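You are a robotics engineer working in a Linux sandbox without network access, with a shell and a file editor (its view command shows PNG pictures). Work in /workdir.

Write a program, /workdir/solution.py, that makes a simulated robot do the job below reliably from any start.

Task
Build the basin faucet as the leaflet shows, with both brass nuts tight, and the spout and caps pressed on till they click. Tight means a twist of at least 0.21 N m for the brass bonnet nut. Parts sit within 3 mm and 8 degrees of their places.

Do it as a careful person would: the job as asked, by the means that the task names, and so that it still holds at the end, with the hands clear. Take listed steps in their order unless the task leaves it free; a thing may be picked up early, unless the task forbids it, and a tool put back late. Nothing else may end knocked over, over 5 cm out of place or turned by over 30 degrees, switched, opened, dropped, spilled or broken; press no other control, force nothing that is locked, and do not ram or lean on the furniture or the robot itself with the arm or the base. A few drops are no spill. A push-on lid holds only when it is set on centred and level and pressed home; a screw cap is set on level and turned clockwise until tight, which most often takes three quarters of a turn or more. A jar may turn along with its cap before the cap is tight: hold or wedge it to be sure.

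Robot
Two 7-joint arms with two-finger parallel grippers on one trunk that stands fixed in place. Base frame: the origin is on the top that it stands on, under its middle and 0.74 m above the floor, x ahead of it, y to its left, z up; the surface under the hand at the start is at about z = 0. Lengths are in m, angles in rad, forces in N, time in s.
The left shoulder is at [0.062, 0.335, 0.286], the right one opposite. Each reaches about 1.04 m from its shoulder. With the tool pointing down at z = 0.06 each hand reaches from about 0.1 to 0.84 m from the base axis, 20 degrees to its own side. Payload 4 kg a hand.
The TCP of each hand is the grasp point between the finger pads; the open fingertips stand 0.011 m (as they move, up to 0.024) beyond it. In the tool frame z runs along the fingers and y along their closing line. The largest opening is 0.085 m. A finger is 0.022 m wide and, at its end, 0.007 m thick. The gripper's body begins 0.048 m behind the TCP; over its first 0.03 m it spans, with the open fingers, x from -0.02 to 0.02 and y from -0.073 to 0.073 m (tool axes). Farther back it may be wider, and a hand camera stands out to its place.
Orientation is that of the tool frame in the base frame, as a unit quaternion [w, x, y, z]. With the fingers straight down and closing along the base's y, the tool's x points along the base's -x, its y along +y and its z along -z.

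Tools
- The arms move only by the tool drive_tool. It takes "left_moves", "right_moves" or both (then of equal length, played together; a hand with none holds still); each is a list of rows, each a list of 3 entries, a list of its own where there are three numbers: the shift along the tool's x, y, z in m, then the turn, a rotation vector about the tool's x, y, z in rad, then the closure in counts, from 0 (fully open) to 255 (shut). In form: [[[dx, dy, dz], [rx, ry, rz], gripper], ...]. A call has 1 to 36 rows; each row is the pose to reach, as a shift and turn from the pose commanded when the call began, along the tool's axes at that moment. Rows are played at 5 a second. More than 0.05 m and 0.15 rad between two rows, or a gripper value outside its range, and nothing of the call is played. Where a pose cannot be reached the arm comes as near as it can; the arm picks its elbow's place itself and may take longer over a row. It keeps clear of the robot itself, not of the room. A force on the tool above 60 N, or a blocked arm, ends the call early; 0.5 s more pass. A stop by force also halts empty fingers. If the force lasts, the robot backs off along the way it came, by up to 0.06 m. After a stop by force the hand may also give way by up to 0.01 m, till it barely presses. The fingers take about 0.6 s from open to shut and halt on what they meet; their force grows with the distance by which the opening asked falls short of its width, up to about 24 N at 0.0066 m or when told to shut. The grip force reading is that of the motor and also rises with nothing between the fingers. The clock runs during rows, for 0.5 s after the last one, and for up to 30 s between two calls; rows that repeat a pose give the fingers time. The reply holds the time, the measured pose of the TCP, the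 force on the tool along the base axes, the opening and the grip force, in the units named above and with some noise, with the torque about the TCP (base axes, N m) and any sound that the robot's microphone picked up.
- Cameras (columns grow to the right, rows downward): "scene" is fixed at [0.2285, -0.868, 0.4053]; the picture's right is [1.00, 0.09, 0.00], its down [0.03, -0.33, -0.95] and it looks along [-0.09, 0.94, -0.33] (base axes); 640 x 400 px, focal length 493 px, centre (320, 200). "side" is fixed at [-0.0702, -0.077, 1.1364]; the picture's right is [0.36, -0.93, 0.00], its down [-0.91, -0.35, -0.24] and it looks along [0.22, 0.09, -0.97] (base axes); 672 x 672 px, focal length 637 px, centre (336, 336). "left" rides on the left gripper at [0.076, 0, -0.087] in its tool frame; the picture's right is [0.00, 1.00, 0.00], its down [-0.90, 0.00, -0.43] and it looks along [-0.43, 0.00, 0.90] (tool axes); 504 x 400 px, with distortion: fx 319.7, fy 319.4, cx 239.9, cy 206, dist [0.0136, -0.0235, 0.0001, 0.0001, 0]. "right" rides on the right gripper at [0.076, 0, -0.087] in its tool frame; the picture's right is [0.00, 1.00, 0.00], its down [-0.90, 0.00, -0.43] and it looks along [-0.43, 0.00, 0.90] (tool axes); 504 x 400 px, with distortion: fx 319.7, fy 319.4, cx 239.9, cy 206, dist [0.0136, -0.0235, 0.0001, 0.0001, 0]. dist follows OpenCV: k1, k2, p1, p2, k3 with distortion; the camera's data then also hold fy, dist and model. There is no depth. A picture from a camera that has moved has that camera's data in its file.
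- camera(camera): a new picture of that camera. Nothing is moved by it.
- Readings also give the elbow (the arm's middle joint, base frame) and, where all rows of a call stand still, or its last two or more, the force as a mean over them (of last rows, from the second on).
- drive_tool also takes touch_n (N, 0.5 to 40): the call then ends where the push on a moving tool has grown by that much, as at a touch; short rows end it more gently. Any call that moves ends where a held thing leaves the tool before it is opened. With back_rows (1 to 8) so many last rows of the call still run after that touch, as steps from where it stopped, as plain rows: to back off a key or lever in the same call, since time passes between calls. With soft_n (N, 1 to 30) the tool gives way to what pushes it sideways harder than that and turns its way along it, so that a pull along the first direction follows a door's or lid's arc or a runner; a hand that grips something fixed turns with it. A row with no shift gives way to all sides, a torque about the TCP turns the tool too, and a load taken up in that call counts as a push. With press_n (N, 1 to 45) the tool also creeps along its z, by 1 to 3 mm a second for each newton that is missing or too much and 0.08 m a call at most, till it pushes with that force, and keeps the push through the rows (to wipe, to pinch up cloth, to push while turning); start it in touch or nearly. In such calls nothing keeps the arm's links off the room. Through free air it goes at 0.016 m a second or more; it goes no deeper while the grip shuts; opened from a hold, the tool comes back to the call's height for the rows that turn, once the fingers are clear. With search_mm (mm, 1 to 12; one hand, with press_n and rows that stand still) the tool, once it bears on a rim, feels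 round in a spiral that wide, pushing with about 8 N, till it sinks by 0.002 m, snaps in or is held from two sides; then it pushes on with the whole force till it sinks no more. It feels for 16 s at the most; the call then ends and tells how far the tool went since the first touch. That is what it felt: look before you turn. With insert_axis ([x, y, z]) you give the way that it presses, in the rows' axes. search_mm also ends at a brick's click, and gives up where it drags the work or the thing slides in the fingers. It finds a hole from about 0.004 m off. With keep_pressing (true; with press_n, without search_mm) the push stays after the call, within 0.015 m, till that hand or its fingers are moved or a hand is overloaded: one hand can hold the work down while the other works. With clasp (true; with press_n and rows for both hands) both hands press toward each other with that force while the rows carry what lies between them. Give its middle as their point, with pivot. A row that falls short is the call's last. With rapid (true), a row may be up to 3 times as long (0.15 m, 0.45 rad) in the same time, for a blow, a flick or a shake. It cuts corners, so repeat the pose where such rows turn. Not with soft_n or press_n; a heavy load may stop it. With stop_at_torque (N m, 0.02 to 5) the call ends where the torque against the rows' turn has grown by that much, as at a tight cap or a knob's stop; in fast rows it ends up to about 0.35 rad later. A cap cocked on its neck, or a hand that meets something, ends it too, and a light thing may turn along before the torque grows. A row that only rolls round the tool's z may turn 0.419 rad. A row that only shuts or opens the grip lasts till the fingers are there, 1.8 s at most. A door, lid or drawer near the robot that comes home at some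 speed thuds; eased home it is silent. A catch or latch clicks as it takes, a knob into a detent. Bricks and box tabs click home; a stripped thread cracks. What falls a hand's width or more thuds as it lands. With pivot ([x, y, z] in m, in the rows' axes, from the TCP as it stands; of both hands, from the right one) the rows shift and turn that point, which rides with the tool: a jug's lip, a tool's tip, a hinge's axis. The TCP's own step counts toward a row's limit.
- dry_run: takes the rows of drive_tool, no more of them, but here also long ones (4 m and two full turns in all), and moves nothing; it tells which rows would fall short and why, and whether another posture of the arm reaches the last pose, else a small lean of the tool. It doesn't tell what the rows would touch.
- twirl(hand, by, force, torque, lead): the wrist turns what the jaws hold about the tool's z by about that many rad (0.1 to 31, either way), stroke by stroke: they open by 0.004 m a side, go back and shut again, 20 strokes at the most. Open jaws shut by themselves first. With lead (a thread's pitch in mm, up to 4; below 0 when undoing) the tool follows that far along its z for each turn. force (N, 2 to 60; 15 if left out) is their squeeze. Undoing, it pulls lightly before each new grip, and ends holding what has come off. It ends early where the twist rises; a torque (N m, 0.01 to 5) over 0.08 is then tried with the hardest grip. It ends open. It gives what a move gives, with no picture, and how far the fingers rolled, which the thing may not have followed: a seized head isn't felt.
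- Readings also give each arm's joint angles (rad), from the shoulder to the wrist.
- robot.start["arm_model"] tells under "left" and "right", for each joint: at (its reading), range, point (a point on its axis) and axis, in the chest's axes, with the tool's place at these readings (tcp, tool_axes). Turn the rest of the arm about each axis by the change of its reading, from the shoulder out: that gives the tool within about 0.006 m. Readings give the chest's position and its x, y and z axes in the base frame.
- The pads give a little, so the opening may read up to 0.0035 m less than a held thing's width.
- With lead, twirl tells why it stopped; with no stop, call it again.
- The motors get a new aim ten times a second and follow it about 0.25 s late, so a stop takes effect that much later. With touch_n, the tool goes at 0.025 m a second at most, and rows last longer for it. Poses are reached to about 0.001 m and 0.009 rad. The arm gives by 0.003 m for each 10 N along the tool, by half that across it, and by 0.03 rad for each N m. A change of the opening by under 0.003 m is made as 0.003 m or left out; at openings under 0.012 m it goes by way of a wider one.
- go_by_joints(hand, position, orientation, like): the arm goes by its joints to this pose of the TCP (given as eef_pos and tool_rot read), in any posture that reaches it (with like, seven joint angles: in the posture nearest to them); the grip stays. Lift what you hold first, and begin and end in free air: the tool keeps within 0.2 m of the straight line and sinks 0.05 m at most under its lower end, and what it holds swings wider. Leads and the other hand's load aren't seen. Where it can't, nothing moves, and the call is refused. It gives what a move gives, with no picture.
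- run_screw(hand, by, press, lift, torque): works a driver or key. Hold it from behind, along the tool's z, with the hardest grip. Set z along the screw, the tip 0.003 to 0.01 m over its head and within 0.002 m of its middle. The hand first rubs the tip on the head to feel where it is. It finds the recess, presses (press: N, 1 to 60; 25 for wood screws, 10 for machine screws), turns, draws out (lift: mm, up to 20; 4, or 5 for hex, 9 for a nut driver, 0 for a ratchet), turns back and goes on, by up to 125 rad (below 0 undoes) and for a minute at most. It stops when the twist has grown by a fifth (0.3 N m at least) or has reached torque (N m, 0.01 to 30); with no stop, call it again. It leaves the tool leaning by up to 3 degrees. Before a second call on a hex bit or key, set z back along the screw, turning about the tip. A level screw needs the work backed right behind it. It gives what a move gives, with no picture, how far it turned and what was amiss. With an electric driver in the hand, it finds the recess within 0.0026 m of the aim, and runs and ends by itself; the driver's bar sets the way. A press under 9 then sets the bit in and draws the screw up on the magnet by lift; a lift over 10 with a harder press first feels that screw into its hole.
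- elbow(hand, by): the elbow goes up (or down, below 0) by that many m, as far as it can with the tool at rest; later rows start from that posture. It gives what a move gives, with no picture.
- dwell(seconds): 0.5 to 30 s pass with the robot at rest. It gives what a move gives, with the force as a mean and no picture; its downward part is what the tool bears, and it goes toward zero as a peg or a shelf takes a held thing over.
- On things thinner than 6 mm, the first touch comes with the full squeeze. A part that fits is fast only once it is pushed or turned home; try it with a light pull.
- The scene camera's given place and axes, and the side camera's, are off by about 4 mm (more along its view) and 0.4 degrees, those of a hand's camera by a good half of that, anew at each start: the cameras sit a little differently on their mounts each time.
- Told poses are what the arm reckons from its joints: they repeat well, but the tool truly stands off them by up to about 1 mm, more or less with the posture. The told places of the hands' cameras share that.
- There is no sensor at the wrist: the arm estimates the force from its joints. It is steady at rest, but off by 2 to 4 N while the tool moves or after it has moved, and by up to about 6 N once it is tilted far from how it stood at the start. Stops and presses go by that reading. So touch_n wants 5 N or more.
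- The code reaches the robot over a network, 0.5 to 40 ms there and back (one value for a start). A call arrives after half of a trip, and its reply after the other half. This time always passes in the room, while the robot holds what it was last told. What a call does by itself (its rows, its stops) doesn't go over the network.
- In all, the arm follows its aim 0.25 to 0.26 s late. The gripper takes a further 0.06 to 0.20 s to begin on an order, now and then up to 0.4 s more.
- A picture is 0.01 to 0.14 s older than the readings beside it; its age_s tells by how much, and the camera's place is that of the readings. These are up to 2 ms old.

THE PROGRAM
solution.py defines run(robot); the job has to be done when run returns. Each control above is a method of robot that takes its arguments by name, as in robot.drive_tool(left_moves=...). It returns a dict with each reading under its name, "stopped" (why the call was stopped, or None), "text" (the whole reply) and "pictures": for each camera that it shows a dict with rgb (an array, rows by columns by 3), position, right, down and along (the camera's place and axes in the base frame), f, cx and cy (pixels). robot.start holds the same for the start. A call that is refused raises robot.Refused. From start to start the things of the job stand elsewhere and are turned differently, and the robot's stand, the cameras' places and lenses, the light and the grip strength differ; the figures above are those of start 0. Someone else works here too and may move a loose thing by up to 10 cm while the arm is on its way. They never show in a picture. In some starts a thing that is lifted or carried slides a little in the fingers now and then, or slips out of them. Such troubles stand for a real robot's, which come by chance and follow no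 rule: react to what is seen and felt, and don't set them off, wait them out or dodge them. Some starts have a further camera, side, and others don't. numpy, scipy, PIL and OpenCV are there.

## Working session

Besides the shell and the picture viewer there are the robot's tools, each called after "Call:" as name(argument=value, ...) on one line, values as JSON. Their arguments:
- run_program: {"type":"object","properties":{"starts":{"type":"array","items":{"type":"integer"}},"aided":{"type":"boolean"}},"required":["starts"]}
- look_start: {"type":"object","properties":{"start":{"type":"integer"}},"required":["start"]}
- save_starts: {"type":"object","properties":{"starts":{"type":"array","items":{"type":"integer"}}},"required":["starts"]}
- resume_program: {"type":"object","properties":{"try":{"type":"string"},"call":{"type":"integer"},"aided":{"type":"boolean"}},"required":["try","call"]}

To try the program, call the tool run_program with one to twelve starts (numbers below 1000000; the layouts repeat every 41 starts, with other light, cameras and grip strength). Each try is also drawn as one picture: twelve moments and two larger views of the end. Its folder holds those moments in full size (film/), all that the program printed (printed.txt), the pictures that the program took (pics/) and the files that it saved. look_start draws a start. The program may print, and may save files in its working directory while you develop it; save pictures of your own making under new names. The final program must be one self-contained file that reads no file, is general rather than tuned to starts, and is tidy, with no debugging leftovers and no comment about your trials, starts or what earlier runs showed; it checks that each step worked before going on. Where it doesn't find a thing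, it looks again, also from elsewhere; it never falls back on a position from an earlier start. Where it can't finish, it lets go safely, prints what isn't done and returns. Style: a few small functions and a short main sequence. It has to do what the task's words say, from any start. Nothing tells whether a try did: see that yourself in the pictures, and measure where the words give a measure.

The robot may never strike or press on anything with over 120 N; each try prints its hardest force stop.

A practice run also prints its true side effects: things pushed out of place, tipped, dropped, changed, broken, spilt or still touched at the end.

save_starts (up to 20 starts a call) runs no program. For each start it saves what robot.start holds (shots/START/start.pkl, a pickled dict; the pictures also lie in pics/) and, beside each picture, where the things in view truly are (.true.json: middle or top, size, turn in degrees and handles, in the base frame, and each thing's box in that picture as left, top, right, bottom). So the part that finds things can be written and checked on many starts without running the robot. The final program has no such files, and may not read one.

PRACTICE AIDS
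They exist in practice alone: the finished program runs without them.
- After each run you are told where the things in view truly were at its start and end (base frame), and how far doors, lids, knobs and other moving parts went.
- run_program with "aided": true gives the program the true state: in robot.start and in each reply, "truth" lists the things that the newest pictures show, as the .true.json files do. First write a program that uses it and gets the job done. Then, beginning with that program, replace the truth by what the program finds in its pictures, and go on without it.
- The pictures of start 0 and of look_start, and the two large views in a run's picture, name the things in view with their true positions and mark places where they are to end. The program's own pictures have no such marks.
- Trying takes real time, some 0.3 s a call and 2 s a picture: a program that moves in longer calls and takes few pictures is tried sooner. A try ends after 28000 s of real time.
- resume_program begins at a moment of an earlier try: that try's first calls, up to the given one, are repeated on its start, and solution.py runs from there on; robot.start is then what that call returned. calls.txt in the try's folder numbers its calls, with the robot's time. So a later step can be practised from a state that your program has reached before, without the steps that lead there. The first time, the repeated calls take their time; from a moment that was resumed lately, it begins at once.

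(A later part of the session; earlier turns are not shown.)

```bash
cd /workdir && ls && wc -l src/*.py && cat src/a_geometry.py src/b_things.py
```

```text
dev
out
pics
runs
shots
solution.py
src
src_v0
src_v1
src_v2
src_v3
start0
tools
  187 src/a_geometry.py
  114 src/b_things.py
  139 src/c_arm.py
  206 src/d_vision.py
  171 src/e_finding.py
  196 src/f_planning.py
   93 src/g_bench.py
  257 src/h_job.py
 1363 total
"""Builds the basin faucet as its leaflet shows.

The hand cameras find the faucet body and its parts by matching solid models to edges and
colours. Each part is looked at before the grasp, in the fingers, and in its place.
"""
import contextlib
import copy
import functools
import itertools
from dataclasses import dataclass, replace

import cv2
import numpy as np
from scipy.optimize import linear_sum_assignment
from scipy.spatial.transform import Rotation

MM = 0.001
X, Y, Z = np.eye(3)


class Trouble(Exception):
    """A step did not work."""


# ---------------------------------------------------------------- poses (4 x 4 matrices)

def pose(place=(0, 0, 0), turn=(0, 0, 0)):
    T = np.eye(4)
    T[:3, :3] = cv2.Rodrigues(np.asarray(turn, float))[0]
    T[:3, 3] = place
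    return T


def poses(places, turns):
    T = np.tile(np.eye(4), (len(places), 1, 1))
    T[:, :3, :3], T[:, :3, 3] = Rotation.from_rotvec(turns).as_matrix(), places
    return T


def pose_of_axes(place, *axes):
    T = pose(place)
    T[:3, :3] = Rotation.from_matrix(np.column_stack(axes)).as_matrix()
    return T


def inverse(T):
    return np.linalg.inv(T)


def carry(T, points):
    return points @ T[:3, :3].T + T[:3, 3]


def shifted(T, by):
    return pose(by) @ T


def nudged(T, change):
    """T shifted by change[:3] and turned about its own origin by change[3:], in outer axes."""
    return pose(T[:3, 3] + change[:3], change[3:]) @ shifted(T, -T[:3, 3])


def turn_of(T):
    return Rotation.from_matrix(T[:3, :3]).as_rotvec()


def unit(v):
    return v / np.maximum(np.linalg.norm(v, axis=-1, keepdims=True), 1e-12)


def bearing(v):
    return np.arctan2(v[1], v[0])


def angle_between(a, b):
    return np.arccos(np.clip(unit(a) @ unit(b), -1, 1))


def wrapped(angle, period=2 * np.pi):
    return (angle + period / 2) % period - period / 2


def apart(a, b):
    """Level distance between two poses."""
    return np.linalg.norm(a[:2, 3] - b[:2, 3])


def alike(a, b, distance, angle):
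    return np.linalg.norm((a - b)[:3, 3]) < distance and np.linalg.norm(turn_of(inverse(a) @ b)) < angle


# ---------------------------------------------------------------- solid models (given in mm)

def line_points(a, b, step):
    n = int(np.clip(np.linalg.norm(b - a) / step, 1, 40))
    return a + (b - a) * ((np.arange(n) + 0.5) / n)[:, None], np.tile(unit(b - a), (n, 1))


def ring_points(radius, height, step):
    a = np.linspace(0, 2 * np.pi, int(np.clip(2 * np.pi * radius / step, 8, 64)), endpoint=False)
    return (np.column_stack([radius * np.cos(a), radius * np.sin(a), np.full_like(a, height)]),
            np.column_stack([-np.sin(a), np.cos(a), 0 * a]))


class Turned:
    """A solid of revolution with (radius, height) corners, from its foot up."""

    def __init__(self, paint, corners, bore=0.0, place=(0, 0, 0), turn=(0, 0, 0)):
        self.paint, self.bore = paint, bore * MM
        self.corners = np.array(corners) * MM
        self.frame = pose(np.array(place) * MM, turn)

    def holds(self, p, slack):
        r, (radii, heights) = np.hypot(p[..., 0], p[..., 1]), self.corners.T
        return ((p[..., 2] > heights[0] - slack) & (p[..., 2] < heights[-1] + slack)
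                & (r < np.interp(p[..., 2], heights, radii) + slack) & (r > self.bore - slack * (self.bore > 0)))

    def edges(self, eye, step):
        lines = [ring_points(r, z, step) for r, z in self.corners]
        if self.bore:
            lines += [ring_points(self.bore, z, step) for z in self.corners[[0, -1], 1]]
        for (r0, z0), (r1, z1) in zip(self.corners, self.corners[1:]):
            grazing = (r0 + (eye[2] - z0) * (r1 - r0) / (z1 - z0)) / (np.hypot(*eye[:2]) + 1e-9)
            if abs(grazing) < 1 and z1 - z0 > step:
                for a in bearing(eye) + np.array([-1, 1]) * np.arccos(grazing):
                    out = np.array([np.cos(a), np.sin(a), 0])
                    lines.append(line_points(r0 * out + z0 * Z, r1 * out + z1 * Z, step))
        return lines

    def skin(self, step):
        path = np.vstack([[self.bore, self.corners[0, 1]], self.corners, [self.bore, self.corners[-1, 1]]])
        for a, b in zip(path, path[1:]):
            for (r, z), (dr, dz) in zip(*line_points(a, b, step)):
                points, ways = ring_points(r, z, step)
                yield points, np.cross(ways, Z) * dz - Z * dr


class Block:
    """A box of the given length and width, between two heights."""

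    def __init__(self, paint, length, width, foot, top, place=(0, 0)):
        self.paint = paint
        self.half = np.array([length, width, top - foot]) * MM / 2
        self.frame = pose(np.array([*place, (foot + top) / 2]) * MM)
        self.vertices = np.array(list(itertools.product((-1, 1), repeat=3))) * self.half

    def holds(self, p, slack):
        return (np.abs(p) < self.half + slack).all(axis=-1)

    def edges(self, eye, step):
        return [line_points(a, b, step) for a, b in itertools.combinations(self.vertices, 2) if (a != b).sum() == 1]

    def skin(self, step):
        grids = [line_points(np.array([-h]), np.array([h]), step)[0][:, 0] for h in self.half]
        for k, sign in itertools.product(range(3), (-1, 1)):
            face = np.meshgrid(*grids[:k], sign * self.half[k], *grids[k + 1:])
            yield np.stack(face, axis=-1).reshape(-1, 3), np.tile(sign * np.eye(3)[k], (face[0].size, 1))


def placed(shape, T):
    solids = [copy.copy(s) for s in shape]
    for s in solids:
        s.frame = T @ s.frame
    return solids


def inside(shape, points, slack=0.0):
    return np.any([s.holds(carry(inverse(s.frame), points), slack) for s in shape], axis=0)


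def in_sight(shape, points, eye):
    along = np.geomspace(0.7 * MM, 0.12, 26)[:, None, None]
    return ~inside(shape, points + along * unit(eye - points), -0.15 * MM).any(axis=0)


def edges_of(shape, eye, step):
    """Points on the edges of a shape as seen from eye, and the edges' directions there."""
    lines = [(carry(s.frame, points), ways @ s.frame[:3, :3].T)
             for s in shape for points, ways in s.edges(carry(inverse(s.frame), eye), step)]
    return map(np.vstack, zip(*lines))


def skin_of(shape, step):
    """Points all over a shape, with their normals and paints."""
    patches = [(carry(s.frame, points), normals @ s.frame[:3, :3].T, [s.paint] * len(points))
               for s in shape for points, normals in s.skin(step)]
    return map(np.concatenate, zip(*patches))


# ---------------------------------------------------------------- the things (in mm)

HOT, COLD, POST, TUBE = (0, -80), (0, 80), (0, 0), (-39, 0)  # on the body, whose x points to the front
DOTS = [Turned(paint, [(6.95, 30.5), (6.95, 30.6)], 0, (-37, y, 0)) for paint, (_, y) in (("red", HOT), ("blue", COLD))]
VALVES = [Turned("brass", [(12.7, 30), (12.7, 56.5)], 10.5, (*spot, 0)) for spot in (HOT, COLD)]
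BODY = [Block("black", 106.5, 259.2, 0, 17.55, (-8.5, 0)), Block("chrome", 80.4, 222.1, 17.55, 29.15, (-9.45, 0)),
        *(Block("chrome", 22.55, 21.7, 0, 2.9, (-7.8, y)) for y in (-140.5, 140.5)),
        Turned("brass", [(8.3, 30), (8.3, 67.9)]), Turned("chrome", [(6, 30), (6, 52.4)], 4.4, (*TUBE, 0)),
        *VALVES, *DOTS]
SIDEWAYS = [(0, np.pi / 2, 0), (0, -np.pi / 2, 0), (np.pi / 2, 0, 0), (-np.pi / 2, 0, 0)]
ROUND, SQUARE, DIAGONAL = range(0, 360, 15), range(0, 360, 90), range(45, 360, 90)


@dataclass(eq=False)
class Kind:
    """A kind of part: how it looks, how it is held, and how it goes onto the body."""
    name: str
    shape: list
    width: float = 0  # between the pads
    tips: float = 0  # height of the fingertips over its foot
    entry: float = 0  # height of its foot where it begins to go in,
    release: float = 0  # where it is let go,
    home: float = 0  # and where it ends
    slant: float = 24  # most degrees between its axis and the fingers as it goes in
    spins: range = ROUND  # degrees about its axis at which the pads hold it
    depth: float = 0  # of the fingertips past its axis, where it has to lie in the middle of the pads


def cartridge(paint):
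    shape = [Turned(paint, [(9.6, 0), (9.6, 18)]), Turned("brass", [(12.3, 18), (12.3, 21.5)]),
             Turned(paint, [(7.8, 21.5), (7.8, 32)]), Block("brass", 7.9, 7.9, 32, 54),
             Turned("brass", [(2.9, 54), (2.9, 62)])]
    return Kind(paint + " cartridge", shape, 7.9, 36, 56, 38, 38, slant=8, spins=SQUARE)


def cap(paint):
    shape = [Turned("chrome", [(10.45, 0), (10.45, 9.8)]), Turned(paint, [(10.45, 9.8), (8.6, 13)])]
    return Kind(paint + " cap", shape, 20.9, 3, 100, 92, 92)


SEAT = Kind("seat", [Turned("black", [(9.5, 0), (9.5, 8)], 3.7)], 19, 4.2, 56.5, 53, 30, slant=0)
CARTRIDGES, CAPS = [cartridge("red"), cartridge("blue")], [cap("red"), cap("blue")]
NUT = Kind("nut", [Turned("brass", [(16.45, 0), (16.45, 16.4), (15, 18)], 8.4)], 32.9, 5, 100, 50, 50)
COVER = Kind("cover", [Turned("chrome", [(22.8, 0), (22.8, 9.1), (20.9, 12.3), (20.9, 33.3), (13.85, 42)], 8.75)],
             41.8, 14, 100, 30, 30)
BUSHING = Kind("bushing", [Turned("white", [(13, 0), (13, 10)], 9)], 26, 3, 69, 30, 30)
COLLAR = Kind("collar", [Turned("chrome", [(22, 0), (22, 9), (16.1, 14)], 9.1)], 44, 3, 69, 30, 30)
SPOUT = Kind("spout", [Turned("chrome", [(15, 0), (14.9, 80), (12.4, 84)]),
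                       Turned("chrome", [(9, 13), (9, 101)], 0, (0, 0, 64.8), (0, 1.471, 0)),
                       Turned("chrome", [(11.35, 49.9), (11.35, 60.8), (9, 60.9), (9, 73)], 0, (104.2, 0, 0))],
             30, 54, 69, 48, 44, slant=16, spins=range(1), depth=4)
HANDLE = Kind("handle", [Turned("chrome", [(9.9, 0), (9.9, 20)], 5),
                         *(Turned(paint, corners, 0, (0, 0, 12), turn) for turn in SIDEWAYS for paint, corners in (
                             ("chrome", [(3.1, 9.9), (3.1, 20)]),
                             ("white", [(3.6, 20), (5.2, 22), (5.2, 27.5), (3.6, 29.5)])))],
              30.5, 3, 100, 72, 72, slant=16, spins=DIAGONAL, depth=4)
ROD = Kind("rod", [Turned("chrome", [(2.45, 0), (2.45, 96.4)]),
                   Turned("chrome", [(4, 96.4), (7.05, 99.6), (7.05, 110.7), (4.85, 113)])],
           14.1, 97, 52.7, 30, 30, slant=48)
RACK = Kind("rack", [Block("brass", 180, 45, 0, 10, (60, 0)), Turned("brass", [(7, 10), (7, 30)]),  # holds the rod
                     *(Turned("black", [(10.5, 10), (10.5, 10.3)], 0, (x, 0, 0)) for x in (60, 120))], spins=SQUARE)
STAND = Kind("stand", [Block("brass", 140, 51, 0, 8.7), Block("brass", 16, 16, 8.7, 71, (-21, 0)),
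                       Turned("brass", [(7.2, 8.7), (7.2, 30.6)], 0, (48, 0, 0))], spins=SQUARE)
FOR_SETTING_DOWN = {HANDLE: replace(HANDLE, slant=56, width=59, spins=SQUARE, depth=0),  # other holds than for fitting
                    **{kind: replace(kind, slant=56, tips=1.5) for kind in (SEAT, NUT, BUSHING, COLLAR, *CAPS)},
                    **{kind: replace(kind, slant=56) for kind in (COVER, *CARTRIDGES)}}
FOR_PASSING = {kind: replace(kind, width=width, tips=tips, spins=ROUND, depth=depth) for kind, width, tips, depth in [
    (SPOUT, 30, 25, 10), (ROD, 4.9, 35, 3), *((kind, 19.2, -5, 6) for kind in CARTRIDGES)]}
STEPS = [*((kind, valve) for kinds in ([SEAT] * 2, CARTRIDGES, [NUT] * 2, [COVER] * 2)
           for kind, valve in zip(kinds, (HOT, COLD))),
         (BUSHING, POST), (COLLAR, POST), (SPOUT, POST), (HANDLE, HOT), (HANDLE, COLD),
         *zip(CAPS, (HOT, COLD)), (ROD, TUBE)]


@dataclass(eq=False)
class Part:
    kind: Kind
    pose: np.ndarray
    mark: float = 0  # how well it fits the pictures
    tight: bool = False

    @property
    def solids(self):
        return placed(self.kind.shape, self.pose)


POLE = [Turned("", [(50, 0), (50, 150)]), Turned("", [(25, 150), (25, 1200)], 0, (-20, -10, 0))]
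FULL_OPENING = 0.0852
HAND = [Block("", 42, 90, -80, -48), Turned("", [(46, -290), (46, -80)]), Block("", 40, 40, -107, -67, (76, 0)),
        Block("", 50, 100, -165, -115, (55, 0)), Block("", 25, 40, -105, -70, (-58, 0))]


def fingertip(opening):
    """How far the fingertips stand beyond the TCP."""
    return np.interp(opening / MM, [11.2, 25.2, 45.2, 65.2, 85.2], [24.45, 24.05, 21.95, 17.8, 11]) * MM


def fingers(opening):
    w, tip = opening / MM / 2, fingertip(opening) / MM
    return [Block("", length, outer - inner, foot, top, (0, side * (inner + outer) / 2))
            for side in (-1, 1) for length, inner, outer, foot, top in (
                (22, w, w + 7, tip - 37.5, tip), (15, w + 7, w + 10, tip - 45, tip - 8),
                (15, w + 10, w + 14, tip - 45, tip - 24), (27, w + 2, w + 28, tip - 70, tip - 43),
                (27, w + 10, 58 + w / 2.8, -66, tip - 58))]


def pad_marks(opening):
    """The light face and the far edge of each pad, which a hand's camera always sees."""
    w, tip = opening / MM / 2, fingertip(opening) / MM
    return [mark for side in (-1, 1) for mark in (
        Block("chrome", 0.01, 5.06, tip - 37.9, tip - 4.1, (10.95, side * (w + 4.02))),
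        Block("black", 0.01, 0.01, tip - 34, tip - 6, (-11, side * w)))]
```

```bash
cd /workdir && cat src/c_arm.py src/d_vision.py
```

```text
# ---------------------------------------------------------------- arms

class Arm:
    """One arm with its gripper and its camera."""

    def __init__(self, robot, side):
        self.robot, self.side, self.closure, self.clicked = robot, side, 0, False
        self.load = None  # the part in the fingers, with its pose in the tool frame
        self.engaged = None  # the pose of the part that the fingers last went for, till they let go
        start, model = robot.start, robot.start["arm_model"][side]
        chest = pose_of_axes(start["chest position"], *start["chest axes"])
        self.at, self.limits = np.array(model["at"]), np.array(model["range"])
        self.pivots = carry(chest, np.array(model["point"]))
        self.axes = unit(np.array(model["axis"])) @ chest[:3, :3].T
        self.tool_at = chest @ pose_of_axes(model["tcp"], *model["tool_axes"])
        self.upright, joints = self.chain(np.zeros(7))
        self.shoulder = np.array([*joints[0, :2], joints[1, 2]])
        self.lengths = np.diff([*joints[1::2, 2], self.upright[2, 3]])
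        self.signs = np.array([np.sign((turn_of(self.chain(step)[0] @ inverse(self.upright))).sum())
                               for step in 0.1 * np.eye(7)])
        self.mirror = np.array([1, np.sign(self.shoulder[1]), 1])
        self.rest = self.chain(np.array([-0.15 * self.mirror[1], -0.1, 0, 0.7, 0, 1.1, 0]) * self.signs)[0]
        self.foot = [Turned("", [(50, 0), (50, 350)], 0, self.shoulder * (1, 1, 0) / MM)]
        self.column = [Turned("", [(50, -120), (100, -70), (100, 500)], 0, self.shoulder / MM)]  # for hands to shun
        self.read(start)
        self.aim = self.tool  # the pose last commanded
        self.mount = inverse(self.tool) @ camera_pose(start["pictures"][side])
        self.table_tint = np.array([-0.14, -0.19, 4.9], np.float32)

    def read(self, reply):
        w, x, y, z = reply[self.side + "_tool_rot"]
        self.tool = pose(reply[self.side + "_eef_pos"], Rotation.from_quat([x, y, z, w]).as_rotvec())
        self.angles = np.array(reply[self.side + "_joint angles"])
        self.opening = reply[self.side + "_opening"]

    def call(self, control, aim, **arguments):
        """Calls a control that is to take the hand to aim; gives why it stopped, if it did."""
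        reply = control(**arguments)
        self.read(reply)
        stopped = reply["stopped"] or ""
        self.aim = aim if alike(self.tool, aim, 1.3 * MM, 0.02) and not stopped else self.tool
        self.clicked |= "heard: snap" in reply["text"]
        if self.load and "left the tool" in stopped:
            raise Trouble(f"the {self.load.kind.name} slipped")
        return stopped

    def expect(self, tool):
        if not alike(self.tool, tool, 3.5 * MM, 0.05):
            raise Trouble(f"the {self.side} hand stopped short")

    def chain(self, angles):
        """The tool's pose and the places of the joints."""
        T, joints = np.eye(4), []
        for pivot, axis, angle in zip(self.pivots, self.axes, angles - self.at):
            joints.append(carry(T, pivot))
            T = T @ pose(pivot, axis * angle) @ pose(-pivot)
        return T @ self.tool_at, np.array(joints)

    def posture(self, tool):
        """Joint angles with the elbow on top that give this pose, or None."""
        upper, lower, hand = self.lengths
        wrist = tool[:3, 3] - hand * tool[:3, 2] - self.shoulder
        aside = self.upright[1, 3] - self.shoulder[1]
        out = np.sqrt(max(wrist[:2] @ wrist[:2] - aside ** 2, 1e-6))
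        cosine = (out ** 2 + wrist[2] ** 2 - upper ** 2 - lower ** 2) / (2 * upper * lower)
        if abs(cosine) > 0.98:
            return None
        heading, bend = bearing(wrist) - np.arctan2(aside, out), np.arccos(cosine)
        lean = np.arctan2(out, wrist[2]) - np.arctan2(lower * np.sin(bend), upper + lower * np.cos(bend))
        R = (inverse(pose(turn=heading * Z) @ pose(turn=(lean + bend) * Y)) @ tool)[:3, :3] @ self.upright[:3, :3].T
        roll, pitch, spin = bearing(R[:, 2]), np.arccos(np.clip(R[2, 2], -1, 1)), np.arctan2(R[2, 1], -R[2, 0])
        if abs(roll) > 2:
            roll, pitch, spin = roll + np.pi, -pitch, spin + np.pi
        angles = wrapped(np.array([heading, lean, 0, bend, roll, pitch, spin])) * self.signs
        return angles if self.leeway(angles) > 0.04 else None

    def leeway(self, angles):
        return np.minimum(angles - self.limits[:, 0], self.limits[:, 1] - angles).min()

    def swing(self, tool, angles):
        """Goes to a pose by the joints, in halves where that way is much bowed, and straight where it is refused."""
        half = (self.angles + angles) / 2
        halfway = self.chain(half)[0]
        if np.linalg.norm((halfway - (self.tool + tool) / 2)[:3, 3]) < 0.14:
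            x, y, z, w = Rotation.from_matrix(tool[:3, :3]).as_quat()
            with contextlib.suppress(self.robot.Refused):
                self.call(self.robot.go_by_joints, tool, hand=self.side, position=tool[:3, 3].tolist(),
                          orientation=[w, x, y, z], like=angles.tolist())
                return self.expect(tool)
        if abs(angles - half).max() < 0.15:
            return self.reach(tool)
        self.swing(halfway, half)
        self.swing(tool, angles)

    def move(self, tool, step=0.03, rows=1, **options):
        """Goes straight toward a pose, by so many m a row."""
        change = inverse(self.aim) @ tool
        shift, turn = change[:3, 3], turn_of(change)
        count = min(int(max(np.linalg.norm(shift) / step, np.linalg.norm(turn) / 0.12)) + rows, 36)
        moves = [[(shift * k).tolist(), (turn * k).tolist(), self.closure] for k in np.arange(1, count + 1) / count]
        return self.call(self.robot.drive_tool, tool, **{self.side + "_moves": moves}, **options)

    def stay(self, rows, **options):
        return self.move(self.aim, rows=rows, **options)

    def reach(self, tool, **options):
        """Goes straight to a pose, and makes sure that it got there."""
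        for _ in range(2):
            if alike(self.aim, tool, 0.05 * MM, 0.001) or self.move(tool, **options):
                break
        self.expect(tool)

    def centre_load(self, goal):
        """Creeps till the held part stands right over the goal."""
        for _ in range(5):
            if apart(self.tool @ self.load.pose, goal) > 0.2 * MM:
                self.move(shifted(self.aim, (goal - self.tool @ self.load.pose)[:3, 3] * (0.8, 0.8, 0)), rows=2)

    def pushing(self, force):
        """The options of a move that pushes straight down."""
        return {"press_n": force, "insert_axis": (-self.tool[2, :3]).tolist()}

    def set_fingers(self, opening):
        closure, self.closure = self.closure, int(np.clip(round((FULL_OPENING - opening) * 3000), 0, 255))
        if closure != self.closure:
            self.stay(1)
            self.stay(2)

    def look(self):
        self.call(self.robot.dwell, self.aim, seconds=0.5)
        return View(self.robot.camera(camera=self.side)["pictures"][self.side], self.tool, self)

    def aimed(self, eye, target, right):
        """The pose of the tool in which its camera looks from eye at target."""
        along = unit(np.subtract(target, eye))
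        down = unit(np.cross(along, right))
        return pose_of_axes(eye, np.cross(down, along), down, along) @ inverse(self.mount)


# ---------------------------------------------------------------- pictures

PAINTS = ["table", "chrome", "mirror", "black", "white", "red", "blue", "brass"]
GROUNDS = {"table": 1, "brass": 0.8, "black": 0.7, "chrome": 0.6}  # what a thing may be seen against; wood counts as brass


def camera_pose(picture):
    return pose_of_axes(picture["position"], picture["right"], picture["down"], picture["along"])


def ramp(value, zero, one):
    return np.clip((value - zero) / (one - zero), 0, 1)


def tints(rgb):
    """Redness, blueness and lightness of each pixel."""
    r, g, b = cv2.split(np.log(cv2.GaussianBlur(rgb.astype(np.float32), (0, 0), 0.45) + 10))
    return np.dstack([r - g, b - g, (r + g + b) / 3])


def paint_shares(tint, glare):
    """How well each pixel fits each of PAINTS, from its tints measured against the table's."""
    red, blue, light = cv2.split(tint)
    table = ramp(np.hypot(red, blue), 0.1, 0.055) * ramp(light, -1.1, -0.8)
    grey = ramp(red, 0.05, 0.09) * ramp(red, 0.33, 0.25) * ramp(abs(blue - 0.07), 0.22, 0.13)
    reddish = ramp(red + 0.7 * np.minimum(blue, 0), 0.25, 0.4)
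    brass = np.maximum(ramp(blue, -0.08, -0.22), ramp(red, 0.27, 0.35) * ramp(blue, 0, -0.07)) * (1 - reddish)
    black = ramp(light, -0.4, -0.7) * ramp(np.hypot(red - 0.2, blue), 0.45, 0.3)
    return np.dstack([table, grey, np.maximum(grey, table), black, grey * ramp(light, 0, 0.2), reddish,
                      ramp(blue - red, 0.04, 0.2) * ramp(blue, 0.08, 0.16), np.maximum(brass, 0.8 * glare)])


def edge_field(rgb):
    """The cosine and sine of twice the direction of the edge at each pixel, by its strength."""
    image = cv2.GaussianBlur(rgb.astype(np.float32), (0, 0), 0.7)
    dx, dy = (cv2.Sobel(image, -1, *order, scale=1 / 8) for order in ((1, 0), (0, 1)))
    field = np.dstack([(dx * dx - dy * dy).sum(axis=2), (2 * dx * dy).sum(axis=2)])
    energy = (dx * dx + dy * dy).sum(axis=2, keepdims=True)
    return field / (energy + 0.6 * cv2.GaussianBlur(energy, (0, 0), 2.5)[..., None] + 20)


class View:
    """A picture from a hand's camera, with its paints and edges."""

    def __init__(self, picture, tool, arm):
        self.arm, self.tool, self.opening = arm, tool, arm.opening
        self.lens = np.array([[picture["f"], 0, picture["cx"]],
                              [0, picture.get("fy", picture["f"]), picture["cy"]], [0, 0, 1]])
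        self.size = picture["rgb"].shape[1::-1]
        maps = cv2.initUndistortRectifyMap(self.lens, np.array(picture.get("dist", [0] * 5), float), None,
                                           self.lens, self.size, cv2.CV_32FC1)
        self.rgb = cv2.remap(picture["rgb"], *maps, cv2.INTER_CUBIC, borderMode=cv2.BORDER_REPLICATE)
        tint = tints(self.rgb)
        green = (tint[..., 0] < 0.06) & (tint[..., :2].sum(axis=2) < -0.13) & (tint[..., 2] > 4)
        if green.mean() > 0.04:
            arm.table_tint = np.median(tint[green], axis=0)
        self.paints = (paint_shares(tint - arm.table_tint, ramp(self.rgb[..., 0] / 255, 0.92, 0.98)) * 255).astype(np.uint8)
        self.edges = edge_field(self.rgb).astype(np.float16)
        self.clear = ~self.silhouette(placed(fingers(self.opening), tool), 5)
        self.clear[[0, 1, -2, -1]] = self.clear[:, [0, 1, -2, -1]] = False

    @property
    def camera(self):
        return self.tool @ self.arm.mount

    def pixels(self, points):
        p = carry(inverse(self.camera), points) @ self.lens.T
        return p[..., :2] / np.maximum(p[..., 2:], 1e-3)

    def cells(self, points):
        """Rows and columns of the points in the picture, or of its nearest border."""
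        pixels = np.rint(np.clip(self.pixels(points), 0, np.subtract(self.size, 1))).astype(int)
        return pixels[..., 1], pixels[..., 0]

    def silhouette(self, shape, grow):
        mask = np.zeros(self.size[::-1], np.uint8)
        for solid in shape:
            pixels = self.pixels(next(edges_of([solid], self.camera[:3, 3], 2 * MM)))
            cv2.fillConvexPoly(mask, cv2.convexHull(np.rint(pixels.clip(-4000, 4000)).astype(np.int32)), 1)
        return cv2.dilate(mask, np.ones((2 * grow + 1,) * 2, np.uint8)) > 0

    def edge_gaps(self, pixels, normals, reach):
        """How far the likeliest edge lies from each pixel along its normal, and its worth."""
        steps = np.arange(-reach - 1, reach + 1.1, 0.25)
        line = (pixels[:, None] + steps[:, None] * normals[:, None]).astype(np.float32)
        image = cv2.GaussianBlur(self.rgb.astype(np.float32), (0, 0), 0.6)
        profile = cv2.remap(image, line, None, cv2.INTER_CUBIC, borderMode=cv2.BORDER_REPLICATE)
        slope = np.linalg.norm(profile[:, 4:] - profile[:, :-4], axis=2)
        before, at, after, steps = slope[:, :-2], slope[:, 1:-1], slope[:, 2:], steps[3:-3]
        liking = np.sqrt(at) * np.exp(-(steps / reach) ** 2) * (at >= before) * (at >= after)
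        best = np.arange(len(pixels)), liking.argmax(axis=1)
        gaps = steps[best[1]] + 0.125 * ((before - after) / np.minimum(before - 2 * at + after, -1e-6))[best]
        return gaps, (liking[best] > 0) * at[best] ** 2 / (at[best] ** 2 + 100)


# ---------------------------------------------------------------- matching models to pictures

class Sight:
    """What should show of a shape in one view: edges, paints, and the table around it."""

    def __init__(self, view, shape, screens=(), held=False):
        self.view, eye = view, view.camera[:3, 3]
        pixel = np.linalg.norm(shape[0].frame[:3, 3] - eye) / view.lens[0, 0]
        self.screens = [*shape, *screens, *(placed(fingers(view.opening), view.tool) if held else [])]
        self.held = held
        points, ways = edges_of(shape, eye, max(1.5 * pixel, 1.2 * MM))
        seen = self.showing(points)
        self.rim, ways = points[seen], ways[seen]
        self.normals = unit(view.pixels(self.rim + 1e-4 * ways) - view.pixels(self.rim)) @ [[0, 1], [-1, 0]]
        step = max(1.5 * pixel, 2 * MM, np.ptp(points, axis=0).max() / 30)
        skin, normals, paints = skin_of(shape, step)
        facing = (normals * unit(eye - skin)).sum(axis=1)
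        seen = facing > 0.15
        self.share = view.clear[view.cells(skin[seen])].mean()
        seen[seen] = self.showing(skin[seen])
        mirrors_table = (2 * facing * normals[:, 2] - unit(eye - skin)[:, 2] < 0.1) & (paints == "chrome")
        self.skin, weights = skin[seen], (facing * np.where(mirrors_table, 0.2, 1))[seen]
        self.paints = [PAINTS.index(paint) for paint in np.where(mirrors_table, "mirror", paints)[seen]]
        self.weights = weights[:, None] * (paints[seen, None] == np.unique(paints))
        out = unit(np.cross(ways, eye - self.rim)) * (2 * MM + 2 * pixel)
        around = np.vstack([self.rim[::2] + out[::2], self.rim[::2] - out[::2]])
        self.grounds = np.array([GROUNDS.get(paint, 0) * (paint not in paints) for paint in PAINTS]) / 255
        self.around = around[(view.clear & ~view.silhouette(shape, 1))[view.cells(around)] & (not held)]

    def showing(self, points):
        rows, columns = self.view.cells(points)
        seen = (rows < self.view.size[1] - 2) if self.held else self.view.clear[rows, columns]
        seen[seen] = in_sight(self.screens, points[seen], self.view.camera[:3, 3])
        return seen

    def rate(self, moves):
        """How well edges, paints and surroundings fit after each of the moves (poses)."""
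        def cells(points):
            return self.view.cells(points @ moves[:, :3, :3].transpose(0, 2, 1) + moves[:, None, :3, 3])
        nx, ny = self.normals.T
        edges = self.view.edges[cells(self.rim)] * np.column_stack([nx * nx - ny * ny, 2 * nx * ny])
        areas = self.weights.sum(axis=0) + 0.5
        paints = self.view.paints[(*cells(self.skin), self.paints)] @ self.weights / 255 / areas
        paints = np.exp(np.log(paints + 0.01) @ np.sqrt(areas) / np.sqrt(areas).sum())
        around = (self.view.paints[cells(self.around)] * self.grounds).max(axis=2).sum(axis=1)
        return np.column_stack([edges.sum(axis=(1, 2)) / (len(self.rim) + 1), paints, around / (len(self.around) + 0.5)])


def adjust(sights, moves, count, reaches=(4, 3, 2, 1.5, 1.5)):
    """The amounts, each likely within 1, whose moves(amounts) lay each sight's edges on the picture's."""
    amounts = np.zeros(count)
    for reach in reaches:
        weight, pull = np.eye(count), -amounts
        for sight, now, *tries in zip(sights, *(moves(amounts + d) for d in [0, *np.eye(count) / 100])):
            if len(sight.rim):
                pixels = sight.view.pixels(carry(now, sight.rim))
                gaps, worth = sight.view.edge_gaps(pixels, sight.normals, reach)
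                slopes = 100 * np.array([((sight.view.pixels(carry(move, sight.rim)) - pixels) * sight.normals)
                                         .sum(axis=1) for move in tries])
                worth = worth / (1 + (gaps / (0.35 * reach)) ** 2) ** 2
                weight, pull = weight + slopes * worth @ slopes.T, pull + slopes * worth @ gaps
        amounts = amounts + np.linalg.solve(weight, pull)
    return amounts


def play(shift, turn, axes=np.eye(4)):
    """Likely errors of a pose along (mm) and about (degrees) three axes, one to a row."""
    return np.diag([*np.multiply(shift, MM), *np.radians(turn)]) @ np.kron(np.eye(2), axes[:3, :3].T)


def refine(views, shape, T, slack, reaches=(4, 3, 2, 1.5, 1.5), **sight):
    """The pose near T at which a shape's edges fit best."""
    sights = [Sight(view, placed(shape, T), **sight) for view in views]
    amounts = adjust(sights, lambda a: [nudged(T, a @ slack) @ inverse(T)] * len(sights), 6, reaches)
    return nudged(T, amounts @ slack)


def calibrate_on_fingers(arm, views):
    """Shifts the camera on its mount till the pads show where they are."""
    across = np.arange(-7.8, 7.9, 0.6) * MM
    shifts = np.array(list(itertools.product(across, across, np.arange(-11, 11.1) * MM)))
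    moves, fit = poses(shifts, 0 * shifts), 0
    for view in {round(view.opening, 2): view for view in views}.values():
        sight = Sight(view, placed(pad_marks(view.opening), view.tool), held=True)
        fit += np.hstack([sight.rate(view.tool @ some @ inverse(view.tool))[:, 0] for some in np.array_split(moves, 30)])
    arm.mount = inverse(moves[fit.argmax()]) @ arm.mount
    return fit.max()


def calibrate(arms, views, body):
    """Fits both cameras' mounts and the body's pose to the pads and the body in all views."""
    pads = [Sight(view, placed(pad_marks(view.opening), view.tool), held=True) for view in views]
    bodies = [Sight(view, placed(BODY, body)) for view in views]
    slack = {arm: play((2,) * 3, (0.3,) * 3) for arm in arms}
    lay = play((5, 5, 0.3), (0.02, 0.02, 1))

    def fitted(amounts):
        mounts = {arm: arm.mount @ nudged(np.eye(4), a @ slack[arm]) for arm, a in zip(arms, amounts.reshape(3, 6))}
        return mounts, nudged(body, amounts[12:] @ lay)

    def moves(amounts):
        mounts, found = fitted(amounts)
        seeming = [view.camera @ inverse(view.tool @ mounts[view.arm]) for view in views]
        return seeming + [move @ found @ inverse(body) for move in seeming]

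    mounts, found = fitted(adjust(pads + bodies, moves, 18, (4, 4, 3, 3, 2, 2, 1.5, 1.5)))
    for arm in arms:
        arm.mount = mounts[arm]
    return found
```

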